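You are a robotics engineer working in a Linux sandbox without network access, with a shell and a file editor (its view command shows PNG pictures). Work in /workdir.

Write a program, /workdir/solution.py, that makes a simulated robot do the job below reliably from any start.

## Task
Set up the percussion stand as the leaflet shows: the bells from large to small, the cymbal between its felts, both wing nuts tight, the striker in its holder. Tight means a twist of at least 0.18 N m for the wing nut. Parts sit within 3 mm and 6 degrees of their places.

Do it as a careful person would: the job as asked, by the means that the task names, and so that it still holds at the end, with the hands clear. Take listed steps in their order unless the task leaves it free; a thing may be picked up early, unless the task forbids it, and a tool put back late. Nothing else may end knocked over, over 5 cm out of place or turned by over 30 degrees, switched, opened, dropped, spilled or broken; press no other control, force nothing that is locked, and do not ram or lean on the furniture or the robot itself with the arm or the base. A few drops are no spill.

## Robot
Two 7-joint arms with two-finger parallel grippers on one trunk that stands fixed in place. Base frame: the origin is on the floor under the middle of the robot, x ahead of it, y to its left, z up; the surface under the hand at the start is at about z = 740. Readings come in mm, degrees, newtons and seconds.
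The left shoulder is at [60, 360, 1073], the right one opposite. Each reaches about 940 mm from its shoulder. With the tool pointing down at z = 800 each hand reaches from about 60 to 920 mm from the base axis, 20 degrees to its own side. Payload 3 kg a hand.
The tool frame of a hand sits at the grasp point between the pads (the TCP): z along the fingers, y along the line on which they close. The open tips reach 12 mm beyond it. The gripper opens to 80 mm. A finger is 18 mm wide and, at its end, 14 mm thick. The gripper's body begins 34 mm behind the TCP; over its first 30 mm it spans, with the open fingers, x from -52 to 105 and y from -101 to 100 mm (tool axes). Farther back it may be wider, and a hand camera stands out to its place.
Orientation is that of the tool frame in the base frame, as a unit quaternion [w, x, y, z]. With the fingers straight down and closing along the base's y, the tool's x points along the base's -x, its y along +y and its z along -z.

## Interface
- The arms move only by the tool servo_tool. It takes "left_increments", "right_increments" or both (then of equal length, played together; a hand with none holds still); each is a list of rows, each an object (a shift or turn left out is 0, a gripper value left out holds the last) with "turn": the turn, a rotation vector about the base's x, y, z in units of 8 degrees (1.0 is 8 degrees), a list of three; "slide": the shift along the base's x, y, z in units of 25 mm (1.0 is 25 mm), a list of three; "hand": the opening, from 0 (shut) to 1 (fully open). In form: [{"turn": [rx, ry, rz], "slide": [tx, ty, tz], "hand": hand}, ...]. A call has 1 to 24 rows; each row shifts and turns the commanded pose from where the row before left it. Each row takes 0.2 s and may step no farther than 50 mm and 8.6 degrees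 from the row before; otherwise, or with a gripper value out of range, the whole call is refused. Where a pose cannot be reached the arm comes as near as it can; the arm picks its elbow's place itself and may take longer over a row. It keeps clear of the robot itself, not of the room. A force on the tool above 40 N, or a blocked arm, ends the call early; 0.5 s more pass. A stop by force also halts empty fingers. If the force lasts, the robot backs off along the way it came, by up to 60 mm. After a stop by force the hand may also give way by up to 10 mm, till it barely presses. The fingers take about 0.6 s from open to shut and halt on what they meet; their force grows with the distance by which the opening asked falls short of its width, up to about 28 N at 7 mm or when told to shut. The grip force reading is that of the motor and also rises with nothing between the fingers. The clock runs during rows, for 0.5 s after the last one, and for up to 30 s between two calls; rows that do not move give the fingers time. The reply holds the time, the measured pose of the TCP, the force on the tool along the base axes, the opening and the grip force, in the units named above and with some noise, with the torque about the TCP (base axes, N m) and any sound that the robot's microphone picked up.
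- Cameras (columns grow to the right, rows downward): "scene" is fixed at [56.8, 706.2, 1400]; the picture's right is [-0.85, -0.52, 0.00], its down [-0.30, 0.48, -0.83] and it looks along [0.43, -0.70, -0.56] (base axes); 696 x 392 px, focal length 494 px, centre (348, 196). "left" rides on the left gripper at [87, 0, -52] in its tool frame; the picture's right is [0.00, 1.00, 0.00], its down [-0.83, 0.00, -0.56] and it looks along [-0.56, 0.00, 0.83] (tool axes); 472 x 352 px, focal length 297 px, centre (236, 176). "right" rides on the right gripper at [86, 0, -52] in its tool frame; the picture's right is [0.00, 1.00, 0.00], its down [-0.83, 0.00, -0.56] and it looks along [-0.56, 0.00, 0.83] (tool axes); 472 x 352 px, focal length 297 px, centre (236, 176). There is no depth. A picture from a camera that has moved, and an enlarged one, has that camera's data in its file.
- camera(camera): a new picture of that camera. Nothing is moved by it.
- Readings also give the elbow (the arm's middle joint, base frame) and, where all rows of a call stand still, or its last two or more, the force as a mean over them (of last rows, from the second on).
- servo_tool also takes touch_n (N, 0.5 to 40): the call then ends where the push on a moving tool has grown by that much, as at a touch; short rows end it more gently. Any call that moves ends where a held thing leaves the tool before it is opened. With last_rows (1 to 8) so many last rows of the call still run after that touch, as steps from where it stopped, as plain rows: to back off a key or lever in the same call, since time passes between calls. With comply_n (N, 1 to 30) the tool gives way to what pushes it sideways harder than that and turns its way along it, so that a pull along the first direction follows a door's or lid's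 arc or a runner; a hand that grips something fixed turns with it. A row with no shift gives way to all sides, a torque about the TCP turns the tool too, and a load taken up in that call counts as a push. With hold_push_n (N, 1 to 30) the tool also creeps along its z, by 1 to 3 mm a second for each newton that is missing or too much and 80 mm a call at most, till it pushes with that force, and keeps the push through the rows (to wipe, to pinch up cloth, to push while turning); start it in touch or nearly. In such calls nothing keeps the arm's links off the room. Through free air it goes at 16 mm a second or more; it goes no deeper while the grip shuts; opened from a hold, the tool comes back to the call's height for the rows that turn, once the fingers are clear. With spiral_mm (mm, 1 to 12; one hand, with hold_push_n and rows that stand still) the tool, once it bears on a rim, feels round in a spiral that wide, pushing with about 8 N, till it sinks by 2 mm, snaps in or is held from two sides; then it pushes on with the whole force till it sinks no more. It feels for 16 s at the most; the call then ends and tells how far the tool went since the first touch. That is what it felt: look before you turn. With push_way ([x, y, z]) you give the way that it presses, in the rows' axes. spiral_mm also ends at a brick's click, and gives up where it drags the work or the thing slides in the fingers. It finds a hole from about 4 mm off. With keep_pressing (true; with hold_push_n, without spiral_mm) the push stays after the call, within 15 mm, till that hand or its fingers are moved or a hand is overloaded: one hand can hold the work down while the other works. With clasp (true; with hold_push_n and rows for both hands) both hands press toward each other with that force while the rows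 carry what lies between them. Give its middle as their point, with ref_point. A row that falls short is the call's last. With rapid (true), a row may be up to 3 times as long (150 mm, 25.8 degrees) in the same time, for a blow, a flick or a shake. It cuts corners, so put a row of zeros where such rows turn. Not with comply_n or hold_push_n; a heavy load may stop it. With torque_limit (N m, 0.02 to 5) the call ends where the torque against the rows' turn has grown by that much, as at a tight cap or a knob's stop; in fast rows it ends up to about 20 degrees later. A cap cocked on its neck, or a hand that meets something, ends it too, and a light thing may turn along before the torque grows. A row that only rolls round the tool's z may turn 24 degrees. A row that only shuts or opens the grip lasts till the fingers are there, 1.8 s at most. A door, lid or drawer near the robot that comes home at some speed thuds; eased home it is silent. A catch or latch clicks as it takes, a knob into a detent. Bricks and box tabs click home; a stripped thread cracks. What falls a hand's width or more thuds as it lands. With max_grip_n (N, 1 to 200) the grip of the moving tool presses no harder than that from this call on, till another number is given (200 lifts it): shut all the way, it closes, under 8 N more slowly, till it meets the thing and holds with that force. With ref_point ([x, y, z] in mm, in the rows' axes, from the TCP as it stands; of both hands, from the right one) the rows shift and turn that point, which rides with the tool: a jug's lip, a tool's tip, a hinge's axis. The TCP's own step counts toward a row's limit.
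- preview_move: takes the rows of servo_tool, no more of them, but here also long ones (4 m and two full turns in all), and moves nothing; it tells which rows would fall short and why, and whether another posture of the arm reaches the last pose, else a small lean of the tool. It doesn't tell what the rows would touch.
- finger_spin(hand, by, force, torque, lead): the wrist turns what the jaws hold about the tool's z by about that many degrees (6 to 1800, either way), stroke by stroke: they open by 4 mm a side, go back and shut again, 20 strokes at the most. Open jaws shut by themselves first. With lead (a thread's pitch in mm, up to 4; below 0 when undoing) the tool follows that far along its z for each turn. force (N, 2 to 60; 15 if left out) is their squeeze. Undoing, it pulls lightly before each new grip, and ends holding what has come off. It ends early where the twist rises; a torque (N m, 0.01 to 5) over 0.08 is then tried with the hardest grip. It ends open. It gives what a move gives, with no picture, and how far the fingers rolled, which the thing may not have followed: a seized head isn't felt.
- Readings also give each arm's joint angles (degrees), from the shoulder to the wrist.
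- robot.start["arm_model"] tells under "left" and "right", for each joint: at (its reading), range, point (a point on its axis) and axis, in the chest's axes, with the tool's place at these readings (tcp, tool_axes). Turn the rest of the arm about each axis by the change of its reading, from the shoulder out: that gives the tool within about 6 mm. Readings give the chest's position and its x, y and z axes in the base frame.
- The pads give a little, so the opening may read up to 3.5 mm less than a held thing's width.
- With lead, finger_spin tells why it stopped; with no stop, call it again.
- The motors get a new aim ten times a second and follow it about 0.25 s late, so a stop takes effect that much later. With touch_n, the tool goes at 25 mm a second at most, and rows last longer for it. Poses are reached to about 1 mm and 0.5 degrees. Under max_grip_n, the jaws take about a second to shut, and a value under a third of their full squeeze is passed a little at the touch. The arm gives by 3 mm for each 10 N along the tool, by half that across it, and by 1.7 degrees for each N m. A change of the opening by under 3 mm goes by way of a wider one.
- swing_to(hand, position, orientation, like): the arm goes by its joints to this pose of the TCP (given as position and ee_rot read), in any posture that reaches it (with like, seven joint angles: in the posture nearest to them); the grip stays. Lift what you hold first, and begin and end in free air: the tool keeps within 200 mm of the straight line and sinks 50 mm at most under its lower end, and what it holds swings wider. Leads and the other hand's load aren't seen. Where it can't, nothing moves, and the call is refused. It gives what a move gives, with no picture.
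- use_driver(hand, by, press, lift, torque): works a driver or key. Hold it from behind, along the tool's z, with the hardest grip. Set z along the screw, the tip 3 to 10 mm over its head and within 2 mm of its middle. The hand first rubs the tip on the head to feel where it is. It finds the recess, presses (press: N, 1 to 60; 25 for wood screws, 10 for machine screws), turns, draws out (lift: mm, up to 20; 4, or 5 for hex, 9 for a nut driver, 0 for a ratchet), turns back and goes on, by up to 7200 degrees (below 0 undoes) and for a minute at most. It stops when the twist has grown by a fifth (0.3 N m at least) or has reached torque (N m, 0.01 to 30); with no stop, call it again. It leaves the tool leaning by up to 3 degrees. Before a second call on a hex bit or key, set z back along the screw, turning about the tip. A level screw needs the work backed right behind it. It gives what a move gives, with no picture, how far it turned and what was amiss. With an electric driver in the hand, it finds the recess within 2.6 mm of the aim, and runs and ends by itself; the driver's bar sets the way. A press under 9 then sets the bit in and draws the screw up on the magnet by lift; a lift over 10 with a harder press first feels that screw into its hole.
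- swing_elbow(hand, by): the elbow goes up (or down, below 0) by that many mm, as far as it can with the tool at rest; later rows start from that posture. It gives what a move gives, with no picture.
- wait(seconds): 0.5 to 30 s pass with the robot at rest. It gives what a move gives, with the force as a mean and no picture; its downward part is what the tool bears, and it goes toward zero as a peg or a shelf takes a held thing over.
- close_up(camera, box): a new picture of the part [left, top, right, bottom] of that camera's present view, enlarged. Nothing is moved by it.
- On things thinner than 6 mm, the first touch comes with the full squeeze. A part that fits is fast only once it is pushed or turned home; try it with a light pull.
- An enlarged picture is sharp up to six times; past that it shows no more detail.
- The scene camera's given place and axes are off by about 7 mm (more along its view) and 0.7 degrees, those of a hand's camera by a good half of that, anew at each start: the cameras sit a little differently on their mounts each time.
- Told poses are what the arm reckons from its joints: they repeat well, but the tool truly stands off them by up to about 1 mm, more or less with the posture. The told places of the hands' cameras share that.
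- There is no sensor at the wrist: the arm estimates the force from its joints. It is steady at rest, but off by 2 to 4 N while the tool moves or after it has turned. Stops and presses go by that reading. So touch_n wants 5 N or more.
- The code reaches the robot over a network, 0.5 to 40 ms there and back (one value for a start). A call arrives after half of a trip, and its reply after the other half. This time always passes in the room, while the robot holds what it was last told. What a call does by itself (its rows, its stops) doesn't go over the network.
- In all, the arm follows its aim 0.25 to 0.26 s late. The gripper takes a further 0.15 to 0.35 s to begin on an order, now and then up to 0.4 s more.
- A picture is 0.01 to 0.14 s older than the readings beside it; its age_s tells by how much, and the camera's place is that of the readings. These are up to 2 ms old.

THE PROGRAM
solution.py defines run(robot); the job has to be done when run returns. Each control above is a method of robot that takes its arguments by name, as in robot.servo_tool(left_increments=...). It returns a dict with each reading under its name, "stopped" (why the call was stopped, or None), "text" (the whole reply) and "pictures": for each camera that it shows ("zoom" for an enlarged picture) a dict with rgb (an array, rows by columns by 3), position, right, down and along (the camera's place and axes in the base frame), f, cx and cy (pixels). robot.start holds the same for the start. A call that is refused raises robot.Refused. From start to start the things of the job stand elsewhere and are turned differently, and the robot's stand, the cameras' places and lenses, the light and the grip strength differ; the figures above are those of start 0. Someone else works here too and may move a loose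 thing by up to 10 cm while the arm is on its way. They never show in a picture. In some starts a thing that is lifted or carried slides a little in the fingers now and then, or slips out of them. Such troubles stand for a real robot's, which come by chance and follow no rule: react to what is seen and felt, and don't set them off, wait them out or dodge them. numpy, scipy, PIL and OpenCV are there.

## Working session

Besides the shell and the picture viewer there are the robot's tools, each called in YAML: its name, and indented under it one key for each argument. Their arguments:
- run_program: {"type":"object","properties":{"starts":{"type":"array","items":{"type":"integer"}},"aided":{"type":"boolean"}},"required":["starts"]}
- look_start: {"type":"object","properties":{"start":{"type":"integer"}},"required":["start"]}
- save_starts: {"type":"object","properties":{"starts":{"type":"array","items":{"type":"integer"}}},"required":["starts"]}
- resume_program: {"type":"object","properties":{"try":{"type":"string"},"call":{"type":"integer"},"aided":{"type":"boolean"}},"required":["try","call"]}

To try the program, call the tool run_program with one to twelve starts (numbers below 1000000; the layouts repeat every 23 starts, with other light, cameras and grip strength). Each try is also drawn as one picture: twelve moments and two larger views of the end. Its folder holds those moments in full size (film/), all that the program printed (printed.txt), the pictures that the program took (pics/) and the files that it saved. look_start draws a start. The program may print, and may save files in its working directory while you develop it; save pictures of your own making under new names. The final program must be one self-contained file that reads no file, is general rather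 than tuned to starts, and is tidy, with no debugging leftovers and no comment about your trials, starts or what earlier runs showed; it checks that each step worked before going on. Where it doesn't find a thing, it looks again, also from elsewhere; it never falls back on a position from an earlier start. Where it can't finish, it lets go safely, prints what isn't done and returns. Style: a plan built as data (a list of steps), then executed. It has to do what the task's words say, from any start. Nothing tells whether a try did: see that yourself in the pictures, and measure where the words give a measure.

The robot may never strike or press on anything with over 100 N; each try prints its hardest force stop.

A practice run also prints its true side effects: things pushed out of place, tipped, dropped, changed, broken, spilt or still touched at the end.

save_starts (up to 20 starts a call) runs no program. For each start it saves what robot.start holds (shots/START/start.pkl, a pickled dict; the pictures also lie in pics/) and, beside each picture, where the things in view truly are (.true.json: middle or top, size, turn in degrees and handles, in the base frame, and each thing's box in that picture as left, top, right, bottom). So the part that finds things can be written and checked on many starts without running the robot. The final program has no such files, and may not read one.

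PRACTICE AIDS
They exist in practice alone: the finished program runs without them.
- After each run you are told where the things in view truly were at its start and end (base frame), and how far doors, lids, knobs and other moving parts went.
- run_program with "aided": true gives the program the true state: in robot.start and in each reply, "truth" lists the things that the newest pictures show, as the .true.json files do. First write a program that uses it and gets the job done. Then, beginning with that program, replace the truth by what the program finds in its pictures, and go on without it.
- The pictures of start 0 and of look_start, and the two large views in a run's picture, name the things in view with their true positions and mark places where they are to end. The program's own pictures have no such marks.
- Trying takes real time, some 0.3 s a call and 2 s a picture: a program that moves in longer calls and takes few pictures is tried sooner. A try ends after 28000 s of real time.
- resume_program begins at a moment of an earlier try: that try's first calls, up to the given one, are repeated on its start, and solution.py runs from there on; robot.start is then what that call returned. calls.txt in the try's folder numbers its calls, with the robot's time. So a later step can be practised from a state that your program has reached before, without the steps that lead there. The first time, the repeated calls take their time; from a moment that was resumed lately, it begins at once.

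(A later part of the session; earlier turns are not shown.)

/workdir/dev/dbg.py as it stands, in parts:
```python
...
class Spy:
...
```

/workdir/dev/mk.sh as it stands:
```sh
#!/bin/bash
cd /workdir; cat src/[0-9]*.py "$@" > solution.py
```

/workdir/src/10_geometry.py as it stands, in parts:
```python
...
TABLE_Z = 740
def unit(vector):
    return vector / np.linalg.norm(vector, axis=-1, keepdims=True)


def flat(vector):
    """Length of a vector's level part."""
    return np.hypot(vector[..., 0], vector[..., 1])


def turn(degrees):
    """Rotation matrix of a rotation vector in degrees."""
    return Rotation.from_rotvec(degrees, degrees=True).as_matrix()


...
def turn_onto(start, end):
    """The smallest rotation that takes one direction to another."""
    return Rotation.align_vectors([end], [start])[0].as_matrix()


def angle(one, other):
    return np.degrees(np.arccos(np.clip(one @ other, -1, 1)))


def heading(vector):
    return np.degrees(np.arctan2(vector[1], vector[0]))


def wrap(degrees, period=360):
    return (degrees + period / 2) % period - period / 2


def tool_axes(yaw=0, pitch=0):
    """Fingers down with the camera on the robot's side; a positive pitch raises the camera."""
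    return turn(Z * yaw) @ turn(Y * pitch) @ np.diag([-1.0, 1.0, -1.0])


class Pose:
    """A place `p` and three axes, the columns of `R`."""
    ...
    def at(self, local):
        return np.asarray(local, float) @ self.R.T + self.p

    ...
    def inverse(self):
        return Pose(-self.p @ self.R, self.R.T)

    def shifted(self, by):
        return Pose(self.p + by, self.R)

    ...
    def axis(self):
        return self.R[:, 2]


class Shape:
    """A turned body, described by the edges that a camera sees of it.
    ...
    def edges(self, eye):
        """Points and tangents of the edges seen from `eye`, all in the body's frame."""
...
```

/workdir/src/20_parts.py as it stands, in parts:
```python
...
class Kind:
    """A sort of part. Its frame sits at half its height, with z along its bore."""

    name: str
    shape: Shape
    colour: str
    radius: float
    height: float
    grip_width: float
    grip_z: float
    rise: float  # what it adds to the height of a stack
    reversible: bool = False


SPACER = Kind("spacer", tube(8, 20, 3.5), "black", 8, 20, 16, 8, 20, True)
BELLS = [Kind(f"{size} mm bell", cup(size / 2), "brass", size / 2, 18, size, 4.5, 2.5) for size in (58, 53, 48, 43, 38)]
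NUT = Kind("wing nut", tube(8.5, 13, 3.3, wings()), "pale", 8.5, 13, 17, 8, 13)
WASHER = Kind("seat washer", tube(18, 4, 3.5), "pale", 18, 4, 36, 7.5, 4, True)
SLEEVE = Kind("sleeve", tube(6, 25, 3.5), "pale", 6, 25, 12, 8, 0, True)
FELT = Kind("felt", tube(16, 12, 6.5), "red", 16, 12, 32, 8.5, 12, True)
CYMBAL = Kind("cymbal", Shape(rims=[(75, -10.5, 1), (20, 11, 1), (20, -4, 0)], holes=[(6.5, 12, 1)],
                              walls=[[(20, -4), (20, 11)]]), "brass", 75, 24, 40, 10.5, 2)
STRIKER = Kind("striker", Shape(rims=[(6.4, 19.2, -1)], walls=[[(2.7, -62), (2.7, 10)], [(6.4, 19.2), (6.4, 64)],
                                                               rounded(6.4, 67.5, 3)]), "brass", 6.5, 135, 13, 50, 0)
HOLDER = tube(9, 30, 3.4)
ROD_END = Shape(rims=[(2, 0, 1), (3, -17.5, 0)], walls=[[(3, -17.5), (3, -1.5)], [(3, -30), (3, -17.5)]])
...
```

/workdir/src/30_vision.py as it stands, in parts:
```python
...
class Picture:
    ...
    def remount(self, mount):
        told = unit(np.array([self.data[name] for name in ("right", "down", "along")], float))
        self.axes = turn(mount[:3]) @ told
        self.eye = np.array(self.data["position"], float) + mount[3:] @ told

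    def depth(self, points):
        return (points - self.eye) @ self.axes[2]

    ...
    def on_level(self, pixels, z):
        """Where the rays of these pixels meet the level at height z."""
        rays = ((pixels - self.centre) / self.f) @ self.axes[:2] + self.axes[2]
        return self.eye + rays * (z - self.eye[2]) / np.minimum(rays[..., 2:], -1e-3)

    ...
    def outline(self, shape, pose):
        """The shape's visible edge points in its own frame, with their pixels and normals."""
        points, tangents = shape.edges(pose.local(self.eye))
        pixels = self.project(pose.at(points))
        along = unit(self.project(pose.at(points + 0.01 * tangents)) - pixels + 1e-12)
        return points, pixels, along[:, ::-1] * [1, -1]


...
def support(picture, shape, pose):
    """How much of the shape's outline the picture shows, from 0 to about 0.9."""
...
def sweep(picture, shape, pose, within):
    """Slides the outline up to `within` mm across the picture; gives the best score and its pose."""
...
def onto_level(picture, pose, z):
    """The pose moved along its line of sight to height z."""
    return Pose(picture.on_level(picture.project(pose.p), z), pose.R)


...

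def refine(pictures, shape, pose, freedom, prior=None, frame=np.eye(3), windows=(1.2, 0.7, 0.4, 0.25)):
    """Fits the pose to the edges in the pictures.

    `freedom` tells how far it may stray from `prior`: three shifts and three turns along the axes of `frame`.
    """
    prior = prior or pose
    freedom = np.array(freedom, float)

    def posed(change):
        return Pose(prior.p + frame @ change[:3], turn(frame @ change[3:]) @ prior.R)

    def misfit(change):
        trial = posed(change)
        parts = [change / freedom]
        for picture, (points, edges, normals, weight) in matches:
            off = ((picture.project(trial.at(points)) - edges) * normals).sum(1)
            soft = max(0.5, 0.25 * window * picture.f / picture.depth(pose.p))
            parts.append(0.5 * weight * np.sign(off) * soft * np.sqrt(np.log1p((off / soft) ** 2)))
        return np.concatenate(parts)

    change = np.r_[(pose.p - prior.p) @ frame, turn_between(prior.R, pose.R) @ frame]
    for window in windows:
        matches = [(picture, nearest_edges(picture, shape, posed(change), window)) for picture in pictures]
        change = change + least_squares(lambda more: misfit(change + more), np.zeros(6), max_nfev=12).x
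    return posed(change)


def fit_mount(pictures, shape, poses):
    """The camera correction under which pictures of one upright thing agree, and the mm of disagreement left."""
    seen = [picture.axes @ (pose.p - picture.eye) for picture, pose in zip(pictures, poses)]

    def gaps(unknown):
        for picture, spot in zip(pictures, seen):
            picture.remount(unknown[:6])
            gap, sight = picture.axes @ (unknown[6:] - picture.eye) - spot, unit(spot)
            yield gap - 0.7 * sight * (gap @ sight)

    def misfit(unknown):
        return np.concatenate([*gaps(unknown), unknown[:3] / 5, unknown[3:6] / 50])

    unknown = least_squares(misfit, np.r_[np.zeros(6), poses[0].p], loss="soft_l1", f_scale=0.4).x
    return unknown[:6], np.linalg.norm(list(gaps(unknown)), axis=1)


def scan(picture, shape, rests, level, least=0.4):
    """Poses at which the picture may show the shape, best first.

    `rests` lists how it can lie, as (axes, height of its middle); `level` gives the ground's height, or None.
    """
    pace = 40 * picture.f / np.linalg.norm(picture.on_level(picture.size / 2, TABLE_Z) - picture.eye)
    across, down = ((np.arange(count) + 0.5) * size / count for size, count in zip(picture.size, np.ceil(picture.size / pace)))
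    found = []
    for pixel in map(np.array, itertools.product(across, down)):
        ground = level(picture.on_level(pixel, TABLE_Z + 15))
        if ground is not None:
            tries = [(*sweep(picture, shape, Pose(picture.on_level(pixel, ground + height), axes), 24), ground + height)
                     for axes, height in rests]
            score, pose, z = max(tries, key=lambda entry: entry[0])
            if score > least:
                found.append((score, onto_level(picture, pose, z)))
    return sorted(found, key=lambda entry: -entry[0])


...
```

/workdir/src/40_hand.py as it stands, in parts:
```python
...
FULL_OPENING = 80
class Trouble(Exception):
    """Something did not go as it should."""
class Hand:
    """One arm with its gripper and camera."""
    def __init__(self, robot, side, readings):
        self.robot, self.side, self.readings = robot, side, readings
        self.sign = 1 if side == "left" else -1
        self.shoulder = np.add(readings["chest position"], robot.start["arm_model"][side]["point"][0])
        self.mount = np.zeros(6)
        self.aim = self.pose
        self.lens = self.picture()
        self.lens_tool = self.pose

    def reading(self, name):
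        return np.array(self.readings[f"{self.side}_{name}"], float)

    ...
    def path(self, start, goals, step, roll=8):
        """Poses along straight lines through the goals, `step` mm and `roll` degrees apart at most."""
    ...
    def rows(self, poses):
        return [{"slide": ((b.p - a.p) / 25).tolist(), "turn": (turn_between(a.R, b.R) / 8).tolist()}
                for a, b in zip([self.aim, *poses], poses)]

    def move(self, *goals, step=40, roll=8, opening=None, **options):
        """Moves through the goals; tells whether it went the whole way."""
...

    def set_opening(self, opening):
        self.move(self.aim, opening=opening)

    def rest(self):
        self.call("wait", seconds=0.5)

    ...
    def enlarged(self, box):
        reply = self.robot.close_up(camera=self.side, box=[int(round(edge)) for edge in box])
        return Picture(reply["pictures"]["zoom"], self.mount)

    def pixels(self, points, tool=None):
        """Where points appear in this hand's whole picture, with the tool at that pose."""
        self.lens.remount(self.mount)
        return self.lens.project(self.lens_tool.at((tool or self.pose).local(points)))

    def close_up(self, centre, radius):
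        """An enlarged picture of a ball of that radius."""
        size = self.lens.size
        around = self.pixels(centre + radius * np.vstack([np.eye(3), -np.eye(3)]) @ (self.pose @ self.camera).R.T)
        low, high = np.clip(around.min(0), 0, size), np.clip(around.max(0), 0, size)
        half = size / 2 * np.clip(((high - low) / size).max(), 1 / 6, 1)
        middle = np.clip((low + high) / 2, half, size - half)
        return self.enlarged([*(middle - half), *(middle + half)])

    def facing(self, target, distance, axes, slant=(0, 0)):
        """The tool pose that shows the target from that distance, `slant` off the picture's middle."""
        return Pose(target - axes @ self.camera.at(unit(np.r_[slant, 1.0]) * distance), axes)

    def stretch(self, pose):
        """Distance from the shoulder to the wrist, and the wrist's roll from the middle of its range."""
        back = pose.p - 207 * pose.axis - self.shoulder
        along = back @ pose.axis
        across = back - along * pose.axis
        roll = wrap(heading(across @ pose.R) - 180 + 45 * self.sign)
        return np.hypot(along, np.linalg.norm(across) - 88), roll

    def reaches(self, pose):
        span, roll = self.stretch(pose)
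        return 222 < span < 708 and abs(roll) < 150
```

View /workdir/pics/m.png

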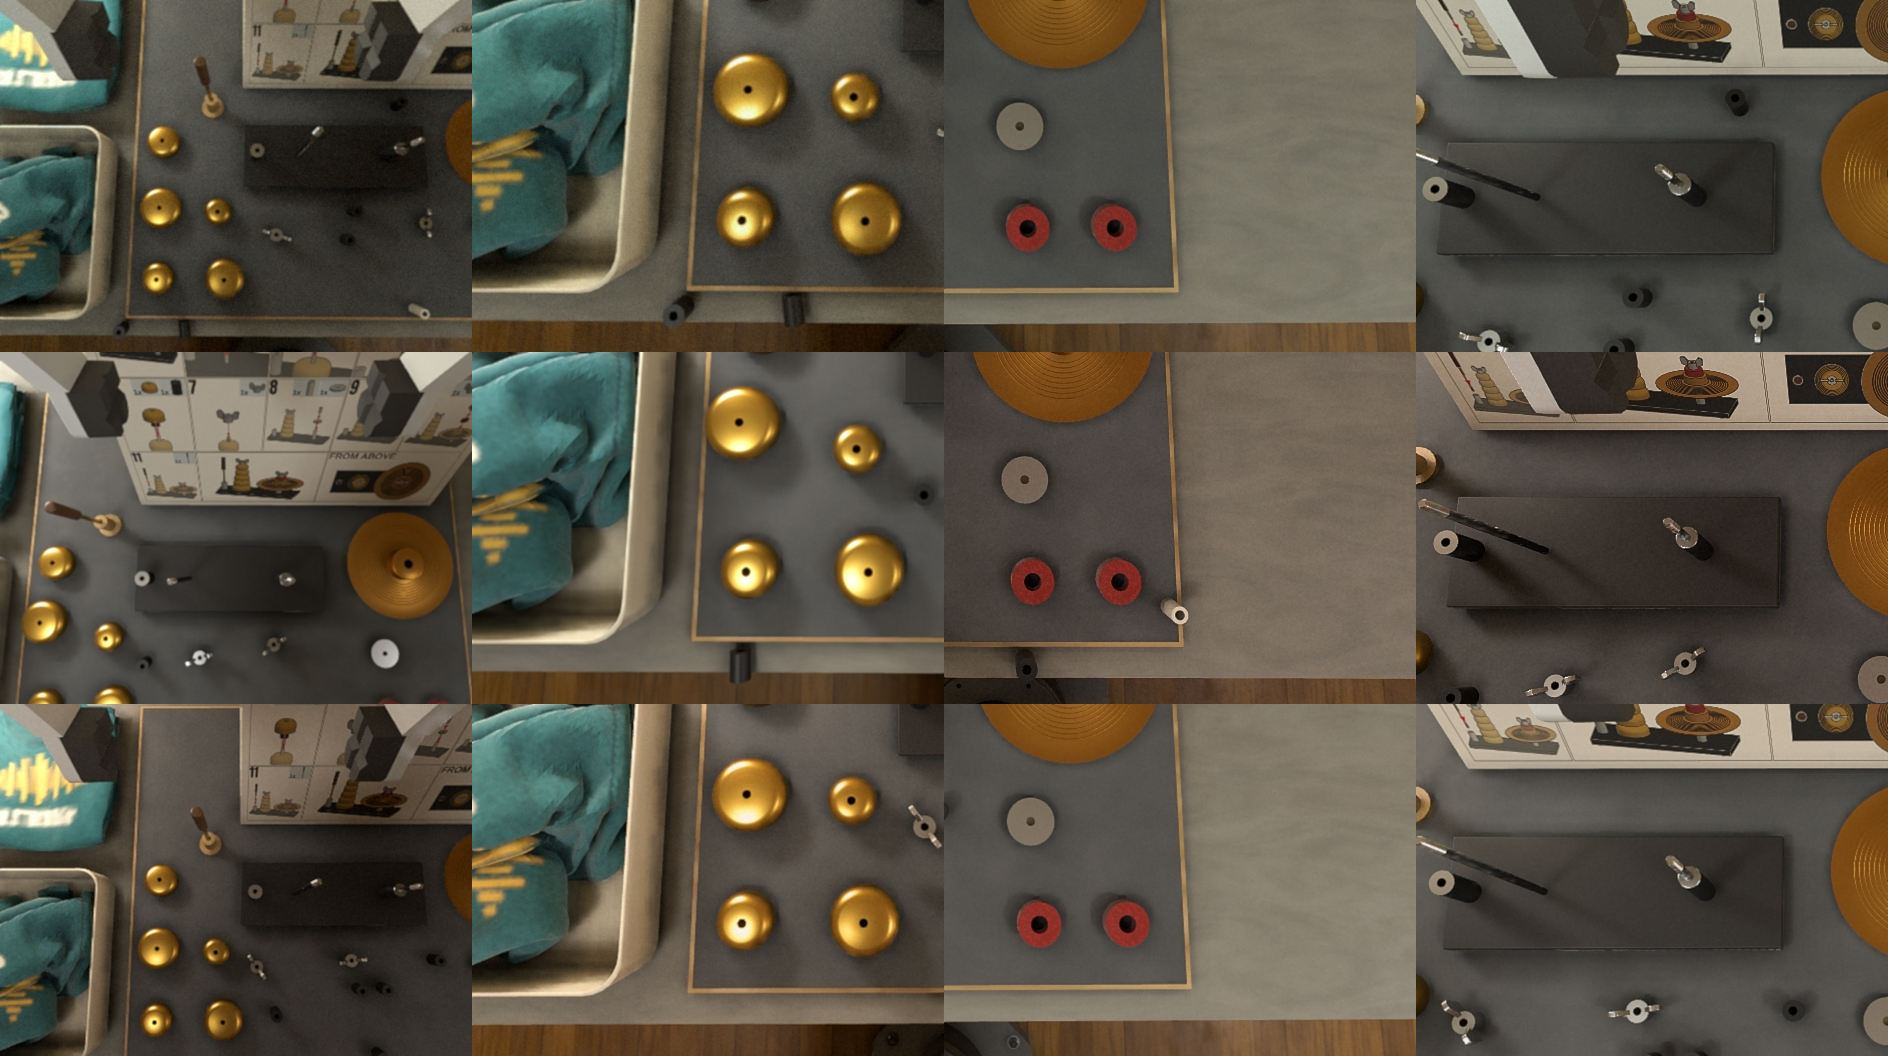

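```bash
cd /workdir; python3 - <<'EOF'
import re
s=open('src/30_vision.py').read()
a=s.index('def scan('); s=s[:a]+'''def busy_spots(picture, z):
    """Places on the level z where edges of many directions meet, as (strength, place)."""
    field = picture.field(1)
    blur = 7 * picture.f / picture.depth(picture.on_level(picture.size / 2, z))
    strength = cv2.GaussianBlur(np.linalg.norm(field, axis=2) ** 2, (0, 0), blur)
    straight = cv2.GaussianBlur(field * np.linalg.norm(field, axis=2, keepdims=True), (0, 0), blur)
    busy = strength - np.linalg.norm(straight, axis=2)
    peaks = (busy == cv2.dilate(busy, np.ones((int(2 * blur),) * 2))) & (busy > np.median(busy) + 0.015)
    return [(busy[v, u], picture.on_level(np.array([u, v]), z)) for v, u in np.argwhere(peaks)]


def colour_fits(picture, kind, pose):
    """Whether what lies within the outline has the colour of that kind of part."""
    hull = cv2.convexHull(np.rint(picture.outline(kind.shape, pose)[1]).astype(np.int32))
    inside = cv2.fillConvexPoly(np.zeros(picture.rgb.shape[:2], np.uint8), hull, 1)
    away = cv2.distanceTransform(1 - inside, cv2.DIST_L2, 3) * picture.depth(pose.p) / picture.f
    body, ground = picture.rgb[inside > 0] + 1, picture.rgb[(away > 1) & (away < 8)] + 1
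    if len(body) == 0 or len(ground) == 0:
        return False
    red, green, blue = np.median(body, axis=0)
    if red > 1.8 * blue:
        return kind.colour == ("red" if green - blue < 0.25 * (red - blue) else "brass")
    shade, light = np.percentile(body.sum(1), (30, 85)) / np.median(ground.sum(1))
    return kind.colour == "black" and shade < 1.05 or kind.colour == "pale" and light > 1.1


def match(picture, shape, poses, within, freedom, frame=np.eye(3), level=False):
    """The best fit of the shape near any of the poses, as (support, pose). With `level`, it keeps their height."""
    swept = sorted(((*sweep(picture, shape, pose, within), pose) for pose in poses), key=lambda entry: -entry[0])
    fits = []
    for _, found, given in swept[:2]:
        start = onto_level(picture, found, given.p[2]) if level else found
        pose = refine([picture], shape, start, freedom, frame=frame)
        fits.append((support(picture, shape, pose), pose))
    return max(fits, key=lambda fit: fit[0])

'''
s=s.replace('windows=(1.2, 0.7, 0.4, 0.25)','windows=(1.5, 0.9, 0.5, 0.3)')
open('src/30_vision.py','w').write(s)

s=open('src/40_hand.py').read()
a=s.index('    def close_up('); b=s.index('    def facing(')
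s=s[:a]+'''    def close_up(self, points, margin):
        """An enlarged picture of the points with `margin` mm around them."""
        size = self.lens.size
        around = margin * np.array([X, -X, Y, -Y]) @ (self.pose @ self.camera).R.T
        pixels = self.pixels(np.reshape(points, (-1, 1, 3)) + around).reshape(-1, 2)
        low, high = np.clip(pixels.min(0), 0, size), np.clip(pixels.max(0), 0, size)
        half = size / 2 * np.clip(((high - low) / size).max(), 1 / 6, 1)
        middle = np.clip((low + high) / 2, half, size - half)
        return self.enlarged([*(middle - half), *(middle + half)])

    def look_at(self, shape, pose, margin):
        return self.close_up(pose.at(shape.edges(pose.local((self.pose @ self.camera).p))[0]), margin)

'''+s[b:]
s=s.replace('def pixels(self, points, tool=None)','def pixels(self, points)').replace('(tool or self.pose)','self.pose').replace(", with the tool at that pose.",".")
open('src/40_hand.py','w').write(s)

s=open('src/20_parts.py').read()
a=s.index('POST = ')
s=s[:a]+'''SLEEVE_END = Shape(rims=[(6, 0, 1)], walls=[[(6, -10), (6, 0)]])
HOLDER_END = Shape(rims=[(9, 0, 1), (9, -30, 0)], holes=[(3.4, 0, 1)], walls=[[(9, -30), (9, 0)]])
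BELL_ROD_SHAPE = Shape(rims=ROD_END.rims, walls=[[(3, -125), (3, -60)], [(3, -60), (3, -1.5)]])
POST_SHAPE = Shape(rims=[(2, 21.3, 1), (3, 3.8, 0), (7.9, -21.5, 1)], walls=[[(3, -20), (3, 19.8)], [(8, -45), (8, -22)]])

# Places in the stand's frame: its origin is on the board under the middle of its plate, the holder is toward y.
HOLDER_AT, POST_AT = np.array([0, 112, 30]), np.array([0, -70, 81.4])


@dataclass(frozen=True, eq=False)
class Peg:
    """A place on the stand that takes parts: its upper end, and the height on which the first part rests."""

    name: str
    top: tuple
    floor: float
    end: Shape


BELL_ROD = Peg("bell rod", (0, 55, 140), 15, ROD_END)
CYMBAL_ROD = Peg("cymbal rod", (0, -70, 102.7), 60, ROD_END)
STRIKER_HOLDER = Peg("holder", (0, 112, 45), 15, HOLDER_END)


@dataclass(frozen=True, eq=False)
class Step:
    action: str
    kind: Kind
    peg: Peg
    over_sleeve: bool = False

    def __str__(self):
        return f"{self.kind.name} on the {self.peg.name}"


PLAN = [
    *(Step("slide_on", kind, BELL_ROD) for bell in BELLS for kind in (SPACER, bell)),
    Step("screw_on", NUT, BELL_ROD),
    Step("slide_on", WASHER, CYMBAL_ROD),
    Step("slide_on", SLEEVE, CYMBAL_ROD),
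    *(Step("slide_on", kind, CYMBAL_ROD, over_sleeve=True) for kind in (FELT, CYMBAL, FELT)),
    Step("screw_on", NUT, CYMBAL_ROD),
    Step("slide_on", STRIKER, STRIKER_HOLDER),
]

'''
open('src/20_parts.py','w').write(s)
EOF
cat > src/50_scene.py <<'EOF'
# ---------------------------------------------------------------- room to move


def box_skin(low, high, pace):
    """Points on the faces of a box."""
    grid = np.stack(np.meshgrid(*(np.linspace(a, b, int((b - a) / pace) + 2) for a, b in zip(low, high))), -1)
    return grid[((grid == low) | (grid == high)).any(-1)]


FINGER = np.vstack([box_skin((-9, 0, -10), (9, 14, 12), 4), box_skin((-10, 9, -18), (10, 23, -6), 5),
                    box_skin((-10, 14, -34), (10, 26, -18), 5)])
HAND_BODY = np.vstack([
    box_skin((-19, -100, -60), (19, 100, -34), 6), box_skin((-26, -101, -105), (26, 100, -60), 9),
    box_skin((-52, -18, -80), (-28, 18, -40), 6), box_skin((-44, -44, -200), (44, 44, -105), 12),
    box_skin((-30, -100, -145), (30, 100, -105), 14),
    Pose((91, 0, -64), turn(Y * -34)).at(box_skin((-15, -15, -14), (15, 15, 14), 6)),
    Pose((55, 0, -82), turn(Y * -22)).at(box_skin((-30, -7, -6), (30, 7, 6), 6))])


def hand_points(opening):
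    finger = FINGER + Y * opening / 2
    return np.vstack([finger, finger * [1, -1, 1], HAND_BODY])


def beyond(excess):
    """Signed distance to a body, from how far the points lie beyond each of its bounds."""
    return np.linalg.norm(np.maximum(excess, 0), axis=-1) + np.minimum(excess.max(-1), 0)


def from_box(points, low, high):
    return beyond(np.maximum(low - points, points - high))


def from_drum(points, radius, low, high):
    return beyond(np.stack([flat(points) - radius, np.maximum(low - points[..., 2], points[..., 2] - high)], -1))


@dataclass(eq=False)
class Part:
    kind: Kind
    pose: Pose

    def distance(self, points):
        local, top = self.pose.local(points), self.kind.height / 2
        if self.kind is CYMBAL:
            return np.minimum(from_drum(local, 20, -top, top), from_drum(local, 75, -top, -4))
        body = from_drum(local, self.kind.radius, -top, top)
        return np.minimum(body, from_box(local, (-19.5, -2, -2), (19.5, 2, 15.5))) if self.kind is NUT else body

    def skin(self):
        a = np.linspace(0, 2 * np.pi, int(self.kind.radius) + 4)
        levels = np.linspace(-0.5, 0.5, int(self.kind.height / 12) + 2) * self.kind.height
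        return self.pose.at(np.vstack([self.kind.radius * np.c_[np.cos(a), np.sin(a), 0 * a] + Z * z for z in levels]))


class Scene:
    """What stands where. The fixed things are boxes in the stand's frame."""

    TABLE = (-250, -2000, -100), (450, 700, -8)
    BOARD = (-225, -330, -20), (305, 290, 0)
    PLATE = (-45, -130, -10), (45, 130, 15)
    BIN = (-210, 315, -10), (28, 520, 62)
    SHIRTS = (-170, 340, -10), (300, 520, 75)
    CLOTH = (-10, -600, -10), (290, -375, 85)
    LEAFLET = (0, -290, 0), (200, 130, 305)
    LEAFLET_AT = Pose((104, 0, 0), turn(Y * 30))

    def __init__(self, stand):
        self.stand = stand
        self.loose = []
        self.mounted = {}
        self.striker_rest = None

    def ground(self, place):
        """The height of what a loose thing would rest on there."""
        local = self.stand.local(place)[:2]
        tops = [high[2] for low, high in (self.BOARD, self.PLATE) if ((local > low[:2]) & (local < high[:2])).all()]
        return self.stand.p[2] + max(tops, default=self.TABLE[1][2])

    def above_ground(self, points):
        local = self.stand.local(points)
        return min(from_box(local, *box).min() for box in (self.TABLE, self.BOARD, self.PLATE))

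    def from_fixtures(self, points):
        local = self.stand.local(points)
        gaps = [from_box(local, *box) for box in (self.BIN, self.SHIRTS, self.CLOTH)]
        gaps.append(from_box(self.LEAFLET_AT.local(local), *self.LEAFLET))
        gaps += [from_drum(local - top, radius, -200, 0) for top, radius in
                 ((BELL_ROD.top, 3), (CYMBAL_ROD.top, 3), (STRIKER_HOLDER.top, 9), (POST_AT - Z * 21.4, 8))]
        return min(gap.min() for gap in gaps)

    def clearance(self, points, apart_from=None):
        """The least distance from the points to anything but the ground, up to 40 mm."""
        gaps = [40, self.from_fixtures(points)]
        if self.striker_rest is not None:
            gaps += [from_drum(points - self.striker_rest, *size).min() for size in ((15, 0, 4), (8, 0, 33))]
        low, high = points.min(0), points.max(0)
        for part in (*self.loose, *self.mounted.values()):
            if part is not apart_from and from_box(part.pose.p, low, high) < part.kind.shape.reach + 40:
                gaps.append(part.distance(points).min())
        return min(gaps)

    def seat(self, step):
        """Where the step's part belongs."""
        below = sum(other.kind.rise for other in PLAN[:PLAN.index(step)] if other.peg is step.peg)
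        return Pose(self.stand.at([*step.peg.top[:2], step.peg.floor + below - step.kind.mouth]))

    def guide(self, step):
        """The end that the step's part has to meet: its shape and its pose."""
        if step.over_sleeve:
            sleeve = next(other for other in PLAN if other.kind is SLEEVE)
            return SLEEVE_END, self.seat(sleeve).shifted(Z * SLEEVE.height / 2)
        return step.peg.end, Pose(self.stand.at(step.peg.top))

    def wanted(self, kind):
        """How many parts of that kind are still to be mounted."""
        return sum(step.kind is kind and step not in self.mounted for step in PLAN)

    def of_kind(self, kind):
        return [part for part in self.loose if part.kind is kind]


def rests(kind):
    """The ways in which a part can lie, as (axes, height of its middle)."""
    if kind is NUT:
        return [(turn(Z * yaw), kind.height / 2) for yaw in range(0, 180, 8)]
    if kind is STRIKER:
        return [(np.eye(3), kind.height / 2 + 4)] + [(turn(Z * yaw) @ turn(Y * 88), 5) for yaw in range(0, 360, 3)]
    ways = [(np.eye(3), kind.height / 2 + (4 if kind is WASHER else 0))]
    if kind in (SPACER, SLEEVE, FELT):
        ways += [(turn(Z * yaw) @ turn(Y * 90), kind.radius) for yaw in range(0, 180, 8)]
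    if kind in BELLS:
        ways.append((turn(Y * 180), kind.height / 2))
    return ways

EOF
python3 - <<'EOF'
s=open('/workdir/src/20_parts.py').read()
s=s.replace('''    reversible: bool = False
''','''    reversible: bool = False

    @property
    def mouth(self):
        """The height, in its own frame, at which it meets its peg and at which it rests."""
        return self.height / 2 - (self.rise or self.height)
''')
open('/workdir/src/20_parts.py','w').write(s)
EOF
cat > src/60_plan.py <<'EOF'
# ---------------------------------------------------------------- choosing grips


@dataclass
class Grip:
    cost: float
    hand: Hand
    part: Part
    tool: Pose
    opening: float

    @property
    def held(self):
        """The part as it will sit in the tool frame."""
        return Part(self.part.kind, self.tool.inverse() @ self.part.pose)


def awkwardness(hand, tool, clearance):
    """A cost for a tool pose: low with the fingers down, the arm at ease and room all round."""
    span, _ = hand.stretch(tool)
    yaw = wrap(heading(tool.R[:, 1]) - 90 - heading(tool.p - hand.shoulder) / 2)
    return 60 / min(clearance, 20) + angle(tool.axis, -Z) / 2.5 + abs(yaw) / 15 + max(0, span - 670, 290 - span) / 6


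def grips(scene, hands, part):
    """The ways in which a hand can take hold of the part as it lies, best first."""
    kind, pose = part.kind, part.pose
    if abs(pose.axis[2]) > 0.7:
        lean = turn_onto(Z, pose.axis * np.sign(pose.axis[2]))
        yaws = heading(pose.R[:, 0]) + np.array([0, 180]) if kind is NUT else range(-180, 180, 5)
        tools = [Pose(pose.p + lean @ Z * kind.grip_z, lean @ tool_axes(yaw, pitch)) for yaw in yaws for pitch in (0, -15, 20)]
    else:
        tools = []
        for yaw, pitch in itertools.product((0, 180), range(-90, 46, 5)):
            axes = tool_axes(heading(pose.axis) + yaw, pitch)
            tools.append(Pose(pose.at(Z * kind.grip_z * (kind is STRIKER)) - 3 * axes[:, 2], axes))
    found = []
    for tool in tools:
        able = [hand for hand in hands if hand.reaches(tool) and hand.reaches(tool.shifted(Z * 130))]
        for play in (16, 8) if able else ():
            points = tool.at(hand_points(kind.grip_width + play))
            lift = next((up for up in range(7) if scene.above_ground(points + Z * up) > 1.2), None)
            if lift is not None and scene.above_ground(tool.at(HAND_BODY) + Z * lift) > 4:
                clearance = scene.clearance(points + Z * lift, apart_from=part)
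                if clearance > 1.5:
                    found += [Grip(awkwardness(hand, tool, clearance) + 32 / play + lift / 3, hand, part,
                                   tool.shifted(Z * lift), kind.grip_width + play) for hand in able]
    return sorted(found, key=lambda grip: grip.cost)


def righted(held):
    """The held part with the end that is nearer to the wrist counted as its top, if it has no top of its own."""
    if held.kind.reversible and held.pose.axis[2] > 0:
        return Part(held.kind, Pose(held.pose.p, held.pose.R @ turn(X * 180)))
    return held


def holding_upright(held, place, yaw):
    """The tool pose that has the held part upright with its middle at that place."""
    axes = tool_axes(yaw, np.degrees(np.arctan2(held.pose.axis[0], -held.pose.axis[2])))
    axes = turn_onto(axes @ held.pose.axis, Z) @ axes
    return Pose(place - axes @ held.pose.p, axes)


def docking(scene, hand, held, step):
    """How the hand best brings the held part onto its peg: (cost, yaw, height at which it lets go), or None."""
    kind, seat = held.kind, scene.seat(step)
    entry = scene.stand.at(step.peg.top)[2] - kind.mouth
    heights = np.linspace(entry, seat.p[2], int((entry - seat.p[2]) / 4) + 2)
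    points = hand_points(kind.grip_width + 10)
    options = []
    for yaw in range(-180, 180, 15):
        tool = holding_upright(held, seat.p, yaw)
        if not all(hand.reaches(tool.shifted(Z * (entry + up - seat.p[2]))) for up in (-25, 60)):
            continue
        lowest, gaps = entry, []
        for z in heights:
            placed = tool.at(points) + Z * (z - seat.p[2])
            gaps.append(scene.clearance(placed))
            if min(gaps[-1], scene.above_ground(placed)) < 1:
                lowest += 3
                break
            lowest = z
        if lowest <= max(entry - 20, seat.p[2] + 1):
            room = scene.clearance(tool.at(HAND_BODY[flat(HAND_BODY) > 30]) + Z * (lowest - seat.p[2]))
            options.append((awkwardness(hand, tool.shifted(Z * (entry - seat.p[2])), room) + (lowest - seat.p[2]) / 20, yaw, lowest))
    return min(options, default=None)


def direct_grips(scene, hands, part, step):
    """The grips that take the part to its place in one go, best first."""
    dockings, found = {}, []
    for grip in grips(scene, hands, part):
        held = righted(grip.held)
        slant = angle(held.pose.axis, -Z)
        key = grip.hand.side, round(slant * np.sign(held.pose.axis[0]))
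        if key not in dockings:
            dockings[key] = docking(scene, grip.hand, held, step) if slant < (5 if part.kind is NUT else 75) else None
        if dockings[key]:
            grip.cost += dockings[key][0]
            found.append(grip)
    return sorted(found, key=lambda grip: grip.cost)

EOF
cat > src/70_job.py <<'EOF'
# ---------------------------------------------------------------- the job

CALIBRATION_VIEWS = [  # yaw, pitch, and where in the picture the mark is to be
    (0, 15, (0, -0.1)), (-20, 30, (-0.5, -0.35)), (-60, 5, (0.5, -0.35)), (-75, 0, (-0.3, 0)), (-35, -12, (0, 0.2)),
    (0, -12, (0, -0.4)), (15, 28, (0.5, 0.1)), (45, 0, (-0.5, 0.1)), (35, 15, (0.3, -0.4)), (0, 0, (0, 0))]
SEEN = 0.42  # the support from which a shape counts as seen
UPRIGHT = (0.05, 0.05, 0.05)


class Job:
    def __init__(self, robot):
        readings = dict(robot.start)
        self.robot = robot
        self.hands = [Hand(robot, side, readings) for side in ("left", "right")]
        self.active = None
        self.held = None
        self.scene = None
        self.sightings = {}

    # ---- getting about

    @property
    def ceiling(self):
        """The height above which nothing of the kit stands."""
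        return TABLE_Z + 168 + (22 if self.scene and len(self.scene.mounted) > 9 else 0)

    def use(self, hand):
        """Makes room for that hand by parking the other."""
        if self.active is not hand:
            self.park(next(other for other in self.hands if other is not hand))
            self.active = hand

    def park(self, hand):
        self.travel(hand, Pose(hand.shoulder + [350, 190 * hand.sign, 30], tool_axes(25 * hand.sign)))

    def bulk(self, hand):
        """The points of the hand and of what it holds, in the tool frame."""
        return np.vstack([hand_points(hand.opening), *([self.held.skin()] if self.held else [])])

    def route(self, hand, goal):
        """Up, across and down to the goal, over everything that stands on the board."""
        bulk = self.bulk(hand)
        hang = max(-(bulk @ pose.R[2]).min() for pose in [hand.aim, *hand.path(hand.aim, [goal], 100, 15)])
        ends = [Pose([*pose.p[:2], max(pose.p[2], self.ceiling + hang)], pose.R) for pose in (hand.aim, goal)]
        return [*ends, goal]

    def travel(self, hand, goal, opening=None):
        if not hand.move(*self.route(hand, goal), step=30 if self.held else 45, opening=opening):
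            raise Trouble("a move was stopped")
        if np.linalg.norm(hand.pose.p - goal.p) > 5:
            hand.aim = hand.pose
            raise Trouble("the arm fell short")

    def can_travel(self, hand, goal):
        poses = hand.path(hand.aim, self.route(hand, goal), 90, 25)
        return all(map(hand.reaches, poses[-2:])) and hand.can_follow(poses)

    def viewpoint(self, hand, target, distance, axes, slant=(0, 0)):
        """A pose in free air that shows the target from at least that distance, or None."""
        for away in range(distance, distance + 200, 10):
            tool = hand.facing(target, away, axes, slant)
            points = tool.at(hand_points(FULL_OPENING))
            if points[:, 2].min() > self.ceiling and (not self.scene or self.scene.from_fixtures(points) > 25):
                return tool if hand.reaches(tool) else None
        return None

    def overlook(self, hand, target, yaw=0, distance=420):
        """Takes the camera high over the target; tells whether the hand gets there."""
        for pitch in (26, 18, 10, 2, -6):
            tool = self.viewpoint(hand, target, distance, tool_axes(yaw, pitch), (0, -0.1))
            if tool:
                self.use(hand)
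                self.travel(hand, tool, FULL_OPENING)
                hand.rest()
                return True
        return False

    # ---- finding things

    def spots(self, hand, z):
        """Places in the hand's view where something small may be, the most striking first."""
        width, height = hand.lens.size
        found = []
        for u, v in itertools.product((0, 0.45), (0, 0.3)):
            found += busy_spots(hand.enlarged([u * width, v * height, (u + 0.55) * width, (v + 0.55) * height]), z)
        places = []
        for _, place in sorted(found, key=lambda spot: -spot[0]):
            if all(flat(place - other) > 12 for other in places) and not hand.hides(place):
                places.append(place)
        return places

    def find_stand(self):
        hand, z = self.hands[0], TABLE_Z + 38
        for x, y in ((620, 180), (520, 330), (520, 0), (720, 330), (450, -150)):
            if not self.overlook(hand, np.array([x, y, z])):
                continue
            whole = hand.picture()
            swept = [sweep(whole, HOLDER, Pose(place), 15) for place in self.spots(hand, z)]
            for _, guess in sorted(swept, key=lambda entry: -entry[0])[:8]:
                seen, holder = match(hand.look_at(HOLDER, guess, 15), HOLDER, [guess], 12, (9, 9, 20, 0.5, 0.5, 0.1))
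                stands = [Pose(holder.p - axes @ HOLDER_AT, axes) for axes in turn(np.outer(np.arange(0, 360, 0.5), Z))]
                rods = [support(whole, POST_SHAPE, Pose(stand.at(POST_AT)))
                        + support(whole, BELL_ROD_SHAPE, Pose(stand.at(BELL_ROD.top))) for stand in stands if seen > 0.55]
                note("stand", seen, holder.p, max(rods, default=0))
                if max(rods, default=0) > 0.6:
                    self.scene = Scene(stands[np.argmax(rods)])
                    return
        raise Trouble("the stand is not to be seen")

    def calibrate(self, hand, shape, place):
        """Finds how the camera sits on the hand from views of one mark; gives the mark's place."""
        self.use(hand)
        pictures = []
        for yaw, pitch, (right, down) in CALIBRATION_VIEWS:
            axes = tool_axes(yaw * hand.sign + heading(place - hand.shoulder) + 10 * hand.sign, pitch)
            tool = self.viewpoint(hand, place, 140, axes, (right * hand.sign, down))
            if tool:
                self.travel(hand, tool)
                hand.rest()
                pictures.append(hand.look_at(shape, Pose(place), 16))
        for within in (22, 4, 2):
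            fits = [(picture, *match(picture, shape, [Pose(place)], within, (20, 20, 20, *UPRIGHT))) for picture in pictures]
            good = [(picture, pose) for picture, seen, pose in fits if seen > SEEN]
            if len(good) < 5:
                raise Trouble("too few views of the stand")
            hand.mount, place, gaps = fit_mount(*zip(*good))
            note("mount", hand.side, hand.mount, place, gaps, np.array([fit[1] for fit in fits]))
            for picture in pictures:
                picture.remount(hand.mount)
        if np.median(gaps) > 0.8:
            raise Trouble("the views of the stand disagree")
        return place

    def prepare(self):
        left, right = self.hands
        self.find_stand()
        holder = self.calibrate(left, HOLDER, self.scene.stand.at(HOLDER_AT))
        post = self.calibrate(right, POST_SHAPE, holder + self.scene.stand.R @ (POST_AT - HOLDER_AT))
        axes = turn(Z * (heading(holder - post) - 90))
        self.scene.stand = Pose((holder + post - axes @ (HOLDER_AT + POST_AT)) / 2, axes)
        left.bias, right.bias = holder - self.scene.stand.at(HOLDER_AT), post - self.scene.stand.at(POST_AT)
        note("stand at", self.scene.stand.p, heading(axes[:, 0]), left.bias)

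    def identify(self, hand, whole, place):
        """The part that lies at a spot, as (support, part), or None."""
        near = hand.close_up(place, 42)
        fits = []
        for kind in dict.fromkeys(step.kind for step in PLAN if step not in self.scene.mounted):
            picture = near if kind.shape.reach < 40 else whole
            ground = self.scene.ground(place) + hand.bias[2]
            poses = [onto_level(picture, Pose(place, axes), ground + height) for axes, height in rests(kind)]
            seen, pose = match(picture, kind.shape, poses, 8 + kind.shape.reach, (9, 9, 2, 1, 1, 9), level=True)
            if seen > SEEN and colour_fits(picture, kind, pose):
                fits.append((seen, Part(kind, pose)))
        note("spot", place.round(), [(part.kind.name, round(seen, 2)) for seen, part in fits])
        return max(fits, key=lambda fit: fit[0], default=None)

    def survey(self):
        """Looks over the table, from one side after another, till all the parts still wanted are found."""
        scene = self.scene
        views = [((-70, 130), 0), ((-70, -180), 0), ((-40, -20), 35), ((-40, 60), -35), ((20, 220), 20), ((-80, -400), -20)]
        if self.active is self.hands[1]:
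            views[:2] = views[1::-1]
        found = []
        for (x, y), yaw in views:
            target = scene.stand.at([x, y, 0])
            nearest = sorted(self.hands, key=lambda hand: -hand.sign * y)
            hand = next((hand for hand in nearest if self.overlook(hand, target, yaw)), None)
            if hand is None:
                continue
            whole = hand.picture()
            for place in self.spots(hand, scene.stand.p[2] + 10):
                sight = np.linspace(place, place + (whole.eye - place) * 0.4, 40)
                if scene.above_ground(place[None]) > 30 or scene.from_fixtures(sight) < 3 or flat(place - target) > 330:
                    continue
                if any(part.distance(sight).min() < 2 for part in [*scene.mounted.values(), *(part for _, part in found)]):
                    continue
                fit = self.identify(hand, whole, place)
                found += [fit] if fit else []
            scene.loose = []
            for _, part in sorted(found, key=lambda fit: -fit[0]):
                apart = all(other.distance(part.pose.p) > 2 for other in (*scene.loose, *scene.mounted.values()))
                if apart and len(scene.of_kind(part.kind)) < scene.wanted(part.kind):
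                    scene.loose.append(part)
            if len(scene.loose) + len(scene.mounted) == len(PLAN):
                break
        note("survey", [(part.kind.name, part.pose.p.round().tolist(), round(angle(part.pose.axis, Z))) for part in scene.loose])
        for striker in scene.of_kind(STRIKER):
            if striker.pose.axis[2] > 0.9:
                scene.striker_rest = striker.pose.at(-Z * (STRIKER.height / 2 + 4))

    def recheck(self, hand, part, within):
        """Measures the loose part again from where the hand is; gives how far it is from where it was thought to be."""
        shape = part.kind.shape
        picture = hand.look_at(shape, part.pose, within)
        yaws = (0, -8, 8) if part.kind is NUT or abs(part.pose.axis[2]) < 0.7 else (0,)
        level = min((axes for axes, _ in rests(part.kind)), key=lambda axes: np.linalg.norm(axes - part.pose.R))
        tilt = 3 if part.kind is STRIKER else 0.1
        seen, pose = match(picture, shape, [Pose(part.pose.p, turn(Z * yaw) @ level) for yaw in yaws], within, (9, 9, 5, tilt, tilt, 9), level=True)
        note("recheck", part.kind.name, seen, pose.p, pose.p - part.pose.p, pose.axis)
        if seen < SEEN or not colour_fits(picture, part.kind, pose):
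            raise Trouble(f"the {part.kind.name} is no longer where it was")
        before, part.pose = part.pose, pose
        return pose.p - before.p

    # ---- taking and holding

    def choose_grip(self, step, parts):
        """The best grip on any of the parts that takes it straight to its place, or None."""
        options = [grip for part in parts for grip in direct_grips(self.scene, self.hands, part, step)]
        for grip in sorted(options, key=lambda grip: grip.cost + 3 * (grip.hand is not self.active))[:40]:
            self.use(grip.hand)
            if self.can_travel(grip.hand, grip.tool):
                return grip
        return None

    def look_down_on(self, grip):
        hand, part = grip.hand, grip.part
        yaw = hand.yaw(grip.tool)
        for axes in (tool_axes(yaw), tool_axes(yaw, 20), tool_axes(heading(part.pose.p - hand.shoulder), -15)):
            tool = self.viewpoint(hand, part.pose.p, 150, axes, (0, -0.2))
            if tool:
                self.travel(hand, tool, grip.opening)
                return self.recheck(hand, part, 14)
        raise Trouble(f"there is no view of the {part.kind.name}")

    def take(self, grip):
        hand, part, tool = grip.hand, grip.part, grip.tool
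        note("take", part.kind.name, hand.side, tool.p, hand.yaw(tool), angle(tool.axis, -Z), grip.opening, grip.cost)
        self.travel(hand, tool.shifted(Z * 45), grip.opening)
        if (hand.pose @ hand.camera).p[2] > part.pose.p[2] + 30:
            tool = tool.shifted(self.recheck(hand, part, 6))
        if not hand.move(tool, step=5, touch_n=8) and hand.pose.p[2] > tool.p[2] + 1.5:
            raise Trouble(f"the hand met something beside the {part.kind.name}")
        hand.set_opening(0)
        self.held = Part(part.kind, hand.pose.inverse() @ part.pose)
        if not self.holds(hand):
            self.held = None
            hand.set_opening(grip.opening)
            raise Trouble(f"the fingers missed the {part.kind.name}")
        way_out = part.pose.axis if part.pose.axis[2] > 0.9 else Z
        if not hand.move(hand.aim.shifted(way_out * 40), step=10):
            raise Trouble(f"the {part.kind.name} did not come along")
        self.measure_held(hand)

    def holds(self, hand):
        return self.held is not None and -4 < hand.opening - self.held.kind.grip_width < 2

    def measure_held(self, hand):
        """Measures how the part sits between the fingers."""
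        kind, tool = self.held.kind, hand.pose
        if not self.holds(hand):
            raise Trouble(f"the {kind.name} has left the fingers")
        guess = tool @ self.held.pose
        picture = hand.look_at(kind.shape, guess, 7)
        pace = min(8, 150 / kind.shape.reach)
        poses = [tool @ Pose(0 * X, turn(Y * pace * count)) @ self.held.pose for count in range(-4, 5)]
        freedom = (6, 3, 6, 1, 8, 4 if kind is NUT or abs(self.held.pose.axis[0]) > 0.3 else 0.1)
        seen, pose = match(picture, kind.shape, poses, 9, freedom, frame=tool.R)
        if kind.shape.reach > 20 and kind is not NUT:
            mouth = hand.close_up(pose.at(Z * kind.mouth), 22 if kind is CYMBAL else 8)
            pose = refine([picture, mouth], kind.shape, pose, freedom, frame=tool.R, windows=(0.8, 0.4, 0.3))
        note("held", kind.name, seen, (tool.inverse() @ pose).p, (tool.inverse() @ pose).p - self.held.pose.p, np.degrees((tool.inverse() @ pose).axis[:2]), hand.opening)
        if seen < 0.3:
            raise Trouble(f"the {kind.name} sits askew in the fingers")
        self.held = righted(Part(kind, tool.inverse() @ pose))

    def fetch(self, step):
        """Takes up a part for the step; gives the hand that holds it."""
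        if not self.scene.of_kind(step.kind):
            raise Trouble(f"no {step.kind.name} is to be seen")
        grip = self.choose_grip(step, self.scene.of_kind(step.kind))
        if grip is None:
            raise Trouble("no grip")
        self.look_down_on(grip)
        grip = self.choose_grip(step, [grip.part])
        self.take(grip)
        return grip.hand

    # ---- mounting

    def sight_guide(self, hand, step):
        """Measures, as this hand sees it, the end that the part has to meet."""
        shape, pose = self.scene.guide(step)
        pose = pose.shifted(hand.bias)
        picture = hand.look_at(shape, pose, 6)
        steep = unit(picture.eye - pose.p)[2] > 0.4
        seen, found = match(picture, shape, [pose], 4, (1, 1, 0.1 if steep else 0.7, *UPRIGHT), level=steep)
        note("guide", step, seen, found.p, found.p - pose.p)
        if seen < 0.3:
            raise Trouble(f"the {step.peg.name} is not where it was")
        return found.p

    def line_up(self, hand, step, top=None):
        """Brings the held part's mouth just over its guide; gives the guide's top and the tool's lowest pose."""
        kind = step.kind
        peg_top = self.scene.stand.at(step.peg.top) + hand.bias
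        plan = docking(self.scene, hand, self.held, step)
        if plan is None:
            raise Trouble(f"the {kind.name} cannot be brought to its place as it is held")
        _, yaw, _ = plan
        gap = 14 + 1.2 * min(kind.radius, 30)
        self.travel(hand, holding_upright(self.held, peg_top + Z * (gap + kind.height / 2), yaw))
        hand.rest()
        if top is None:
            top = self.sight_guide(hand, step)
        self.measure_held(hand)
        entry = holding_upright(self.held, top + Z * (3 - kind.mouth), yaw)
        if not hand.move(entry.shifted(Z * (hand.aim.p[2] - entry.p[2] - 5)), entry.shifted(Z * 4), step=8):
            raise Trouble("a move was stopped")
        hand.settle(self.held.pose.at(Z * kind.mouth), top + Z * 2.5)
        lowest = (docking(self.scene, hand, self.held, step) or plan)[2] + hand.bias[2]
        return top, lowest

    def push_down(self, hand, height, force=7):
        """Lowers the held part's middle to that height, or till it meets something; gives the mm that are left."""
        hand.move(hand.aim.shifted(Z * (height - (hand.pose @ self.held.pose).p[2])), step=3, touch_n=force)
        note("push", (hand.pose @ self.held.pose).p, height, hand.reading("ft_force"))
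        return (hand.pose @ self.held.pose).p[2] - height

    def let_go(self, hand, play=10):
        hand.set_opening(self.held.kind.grip_width + play)
        self.held = None

    def slide_on(self, step):
        top = None
        if step.kind is CYMBAL:
            top = self.sight_guide(self.active, step)
        hand = self.fetch(step)
        top, lowest = self.line_up(hand, step, top)
        if self.push_down(hand, lowest + 0.5) > 3:
            hand.move(hand.aim, hold_push_n=8, spiral_mm=3, push_way=[0, 0, -1])
            hand.aim = hand.pose
            if self.push_down(hand, lowest + 0.5) > 3:
                raise Trouble(f"the {step.kind.name} does not go on")
        self.measure_held(hand)
        self.let_go(hand)
        self.inspect(hand, step)

    def inspect(self, hand, step):
        """Checks that the step's part sits in its place."""
        kind, seat = step.kind, self.scene.seat(step).shifted(hand.bias)
        top = max(self.scene.stand.at(step.peg.top)[2], seat.p[2] + kind.height / 2 + kind.radius)
        tool = Pose([*seat.p[:2], top + 35], tool_axes(hand.yaw(hand.aim)))
        hand.move(hand.aim.shifted(Z * (tool.p[2] - hand.aim.p[2])), tool, step=20)
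        picture = hand.look_at(kind.shape, seat, 8)
        seen, pose = match(picture, kind.shape, [seat], 4, (1, 1, 3, 2, 2, 0.1))
        note("inspect", step, seen, pose.p, pose.p - seat.p, angle(pose.axis, Z), colour_fits(picture, kind, pose))
        self.scene.mounted[step] = Part(kind, self.scene.seat(step))

EOF
python3 - <<'EOF'
s=open('/workdir/src/40_hand.py').read()
s=s.replace('''        self.aim = self.pose
        self.lens =''','''        self.bias = np.zeros(3)  # where this hand sees the stand, from where the scene has it
        self.aim = self.pose
        self.lens =''')
s=s.replace('''    def set_opening(''','''    def can_follow(self, poses):
        reply = self.robot.preview_move(**{f"{self.side}_increments": self.rows(poses[::-1][::len(poses) // 24 + 1][::-1])})
        return "fall short" not in reply["text"]

    def settle(self, point, place):
        """Nudges the tool till that point of it stands right over the place, against the joints' friction."""
        for gain in (1, 0.8, 0.7, 0.7, 0.6, 0.6):
            self.move(self.aim.shifted(gain * (place - self.pose.at(point))), step=3)
            note("settle", self.pose.at(point) - place)
            if flat(place - self.pose.at(point)) < 0.3:
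                return

    def set_opening(''')
s=s.replace('''    def close_up(''','''    def hides(self, place):
        """Whether the open fingers stand before that place in the picture."""
        u, v = self.pixels(place) / self.lens.size
        return v > 0.71 and abs(u - 0.5) > 0.21

    def close_up(''')
open('/workdir/src/40_hand.py','w').write(s)
s=open('/workdir/src/30_vision.py').read()
s=s.replace('def fit_mount(pictures, shape, poses):','def fit_mount(pictures, poses):').replace('return unknown[:6], np.linalg','return unknown[:6], unknown[6:], np.linalg').replace('one upright thing agree, and the mm of disagreement left','one thing agree, its place, and the gaps left')
open('/workdir/src/30_vision.py','w').write(s)
EOF
cat >> dev/dbg.py <<'EOF'
SPY = []
def note(*a):
    s = SPY[0]; s.log.write(f'# {s.n} ' + ' '.join(f'{x:.2f}' if isinstance(x, float) else str(x) for x in a) + '\n'); s.log.flush()
EOF
echo "def note(*a): print(*[f'{x:.2f}' if isinstance(x, float) else x for x in a])" >> dev/lib.py
cat > dev/e3.py <<'EOF'
def run(robot):
    robot=Spy(robot); SPY.append(robot)
    job=Job(robot); job.prepare(); job.survey()
    for step in PLAN[:10]:
        note('STEP',step,_time.process_time()); job.slide_on(step)
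    pickle.dump([(h.mount,h.bias) for h in job.hands]+[job.scene.stand.p,job.scene.stand.R],open('state.pkl','wb'))
EOF
dev/mk.sh dev/dbg.py dev/e3.py
```

```text
(no output)
```

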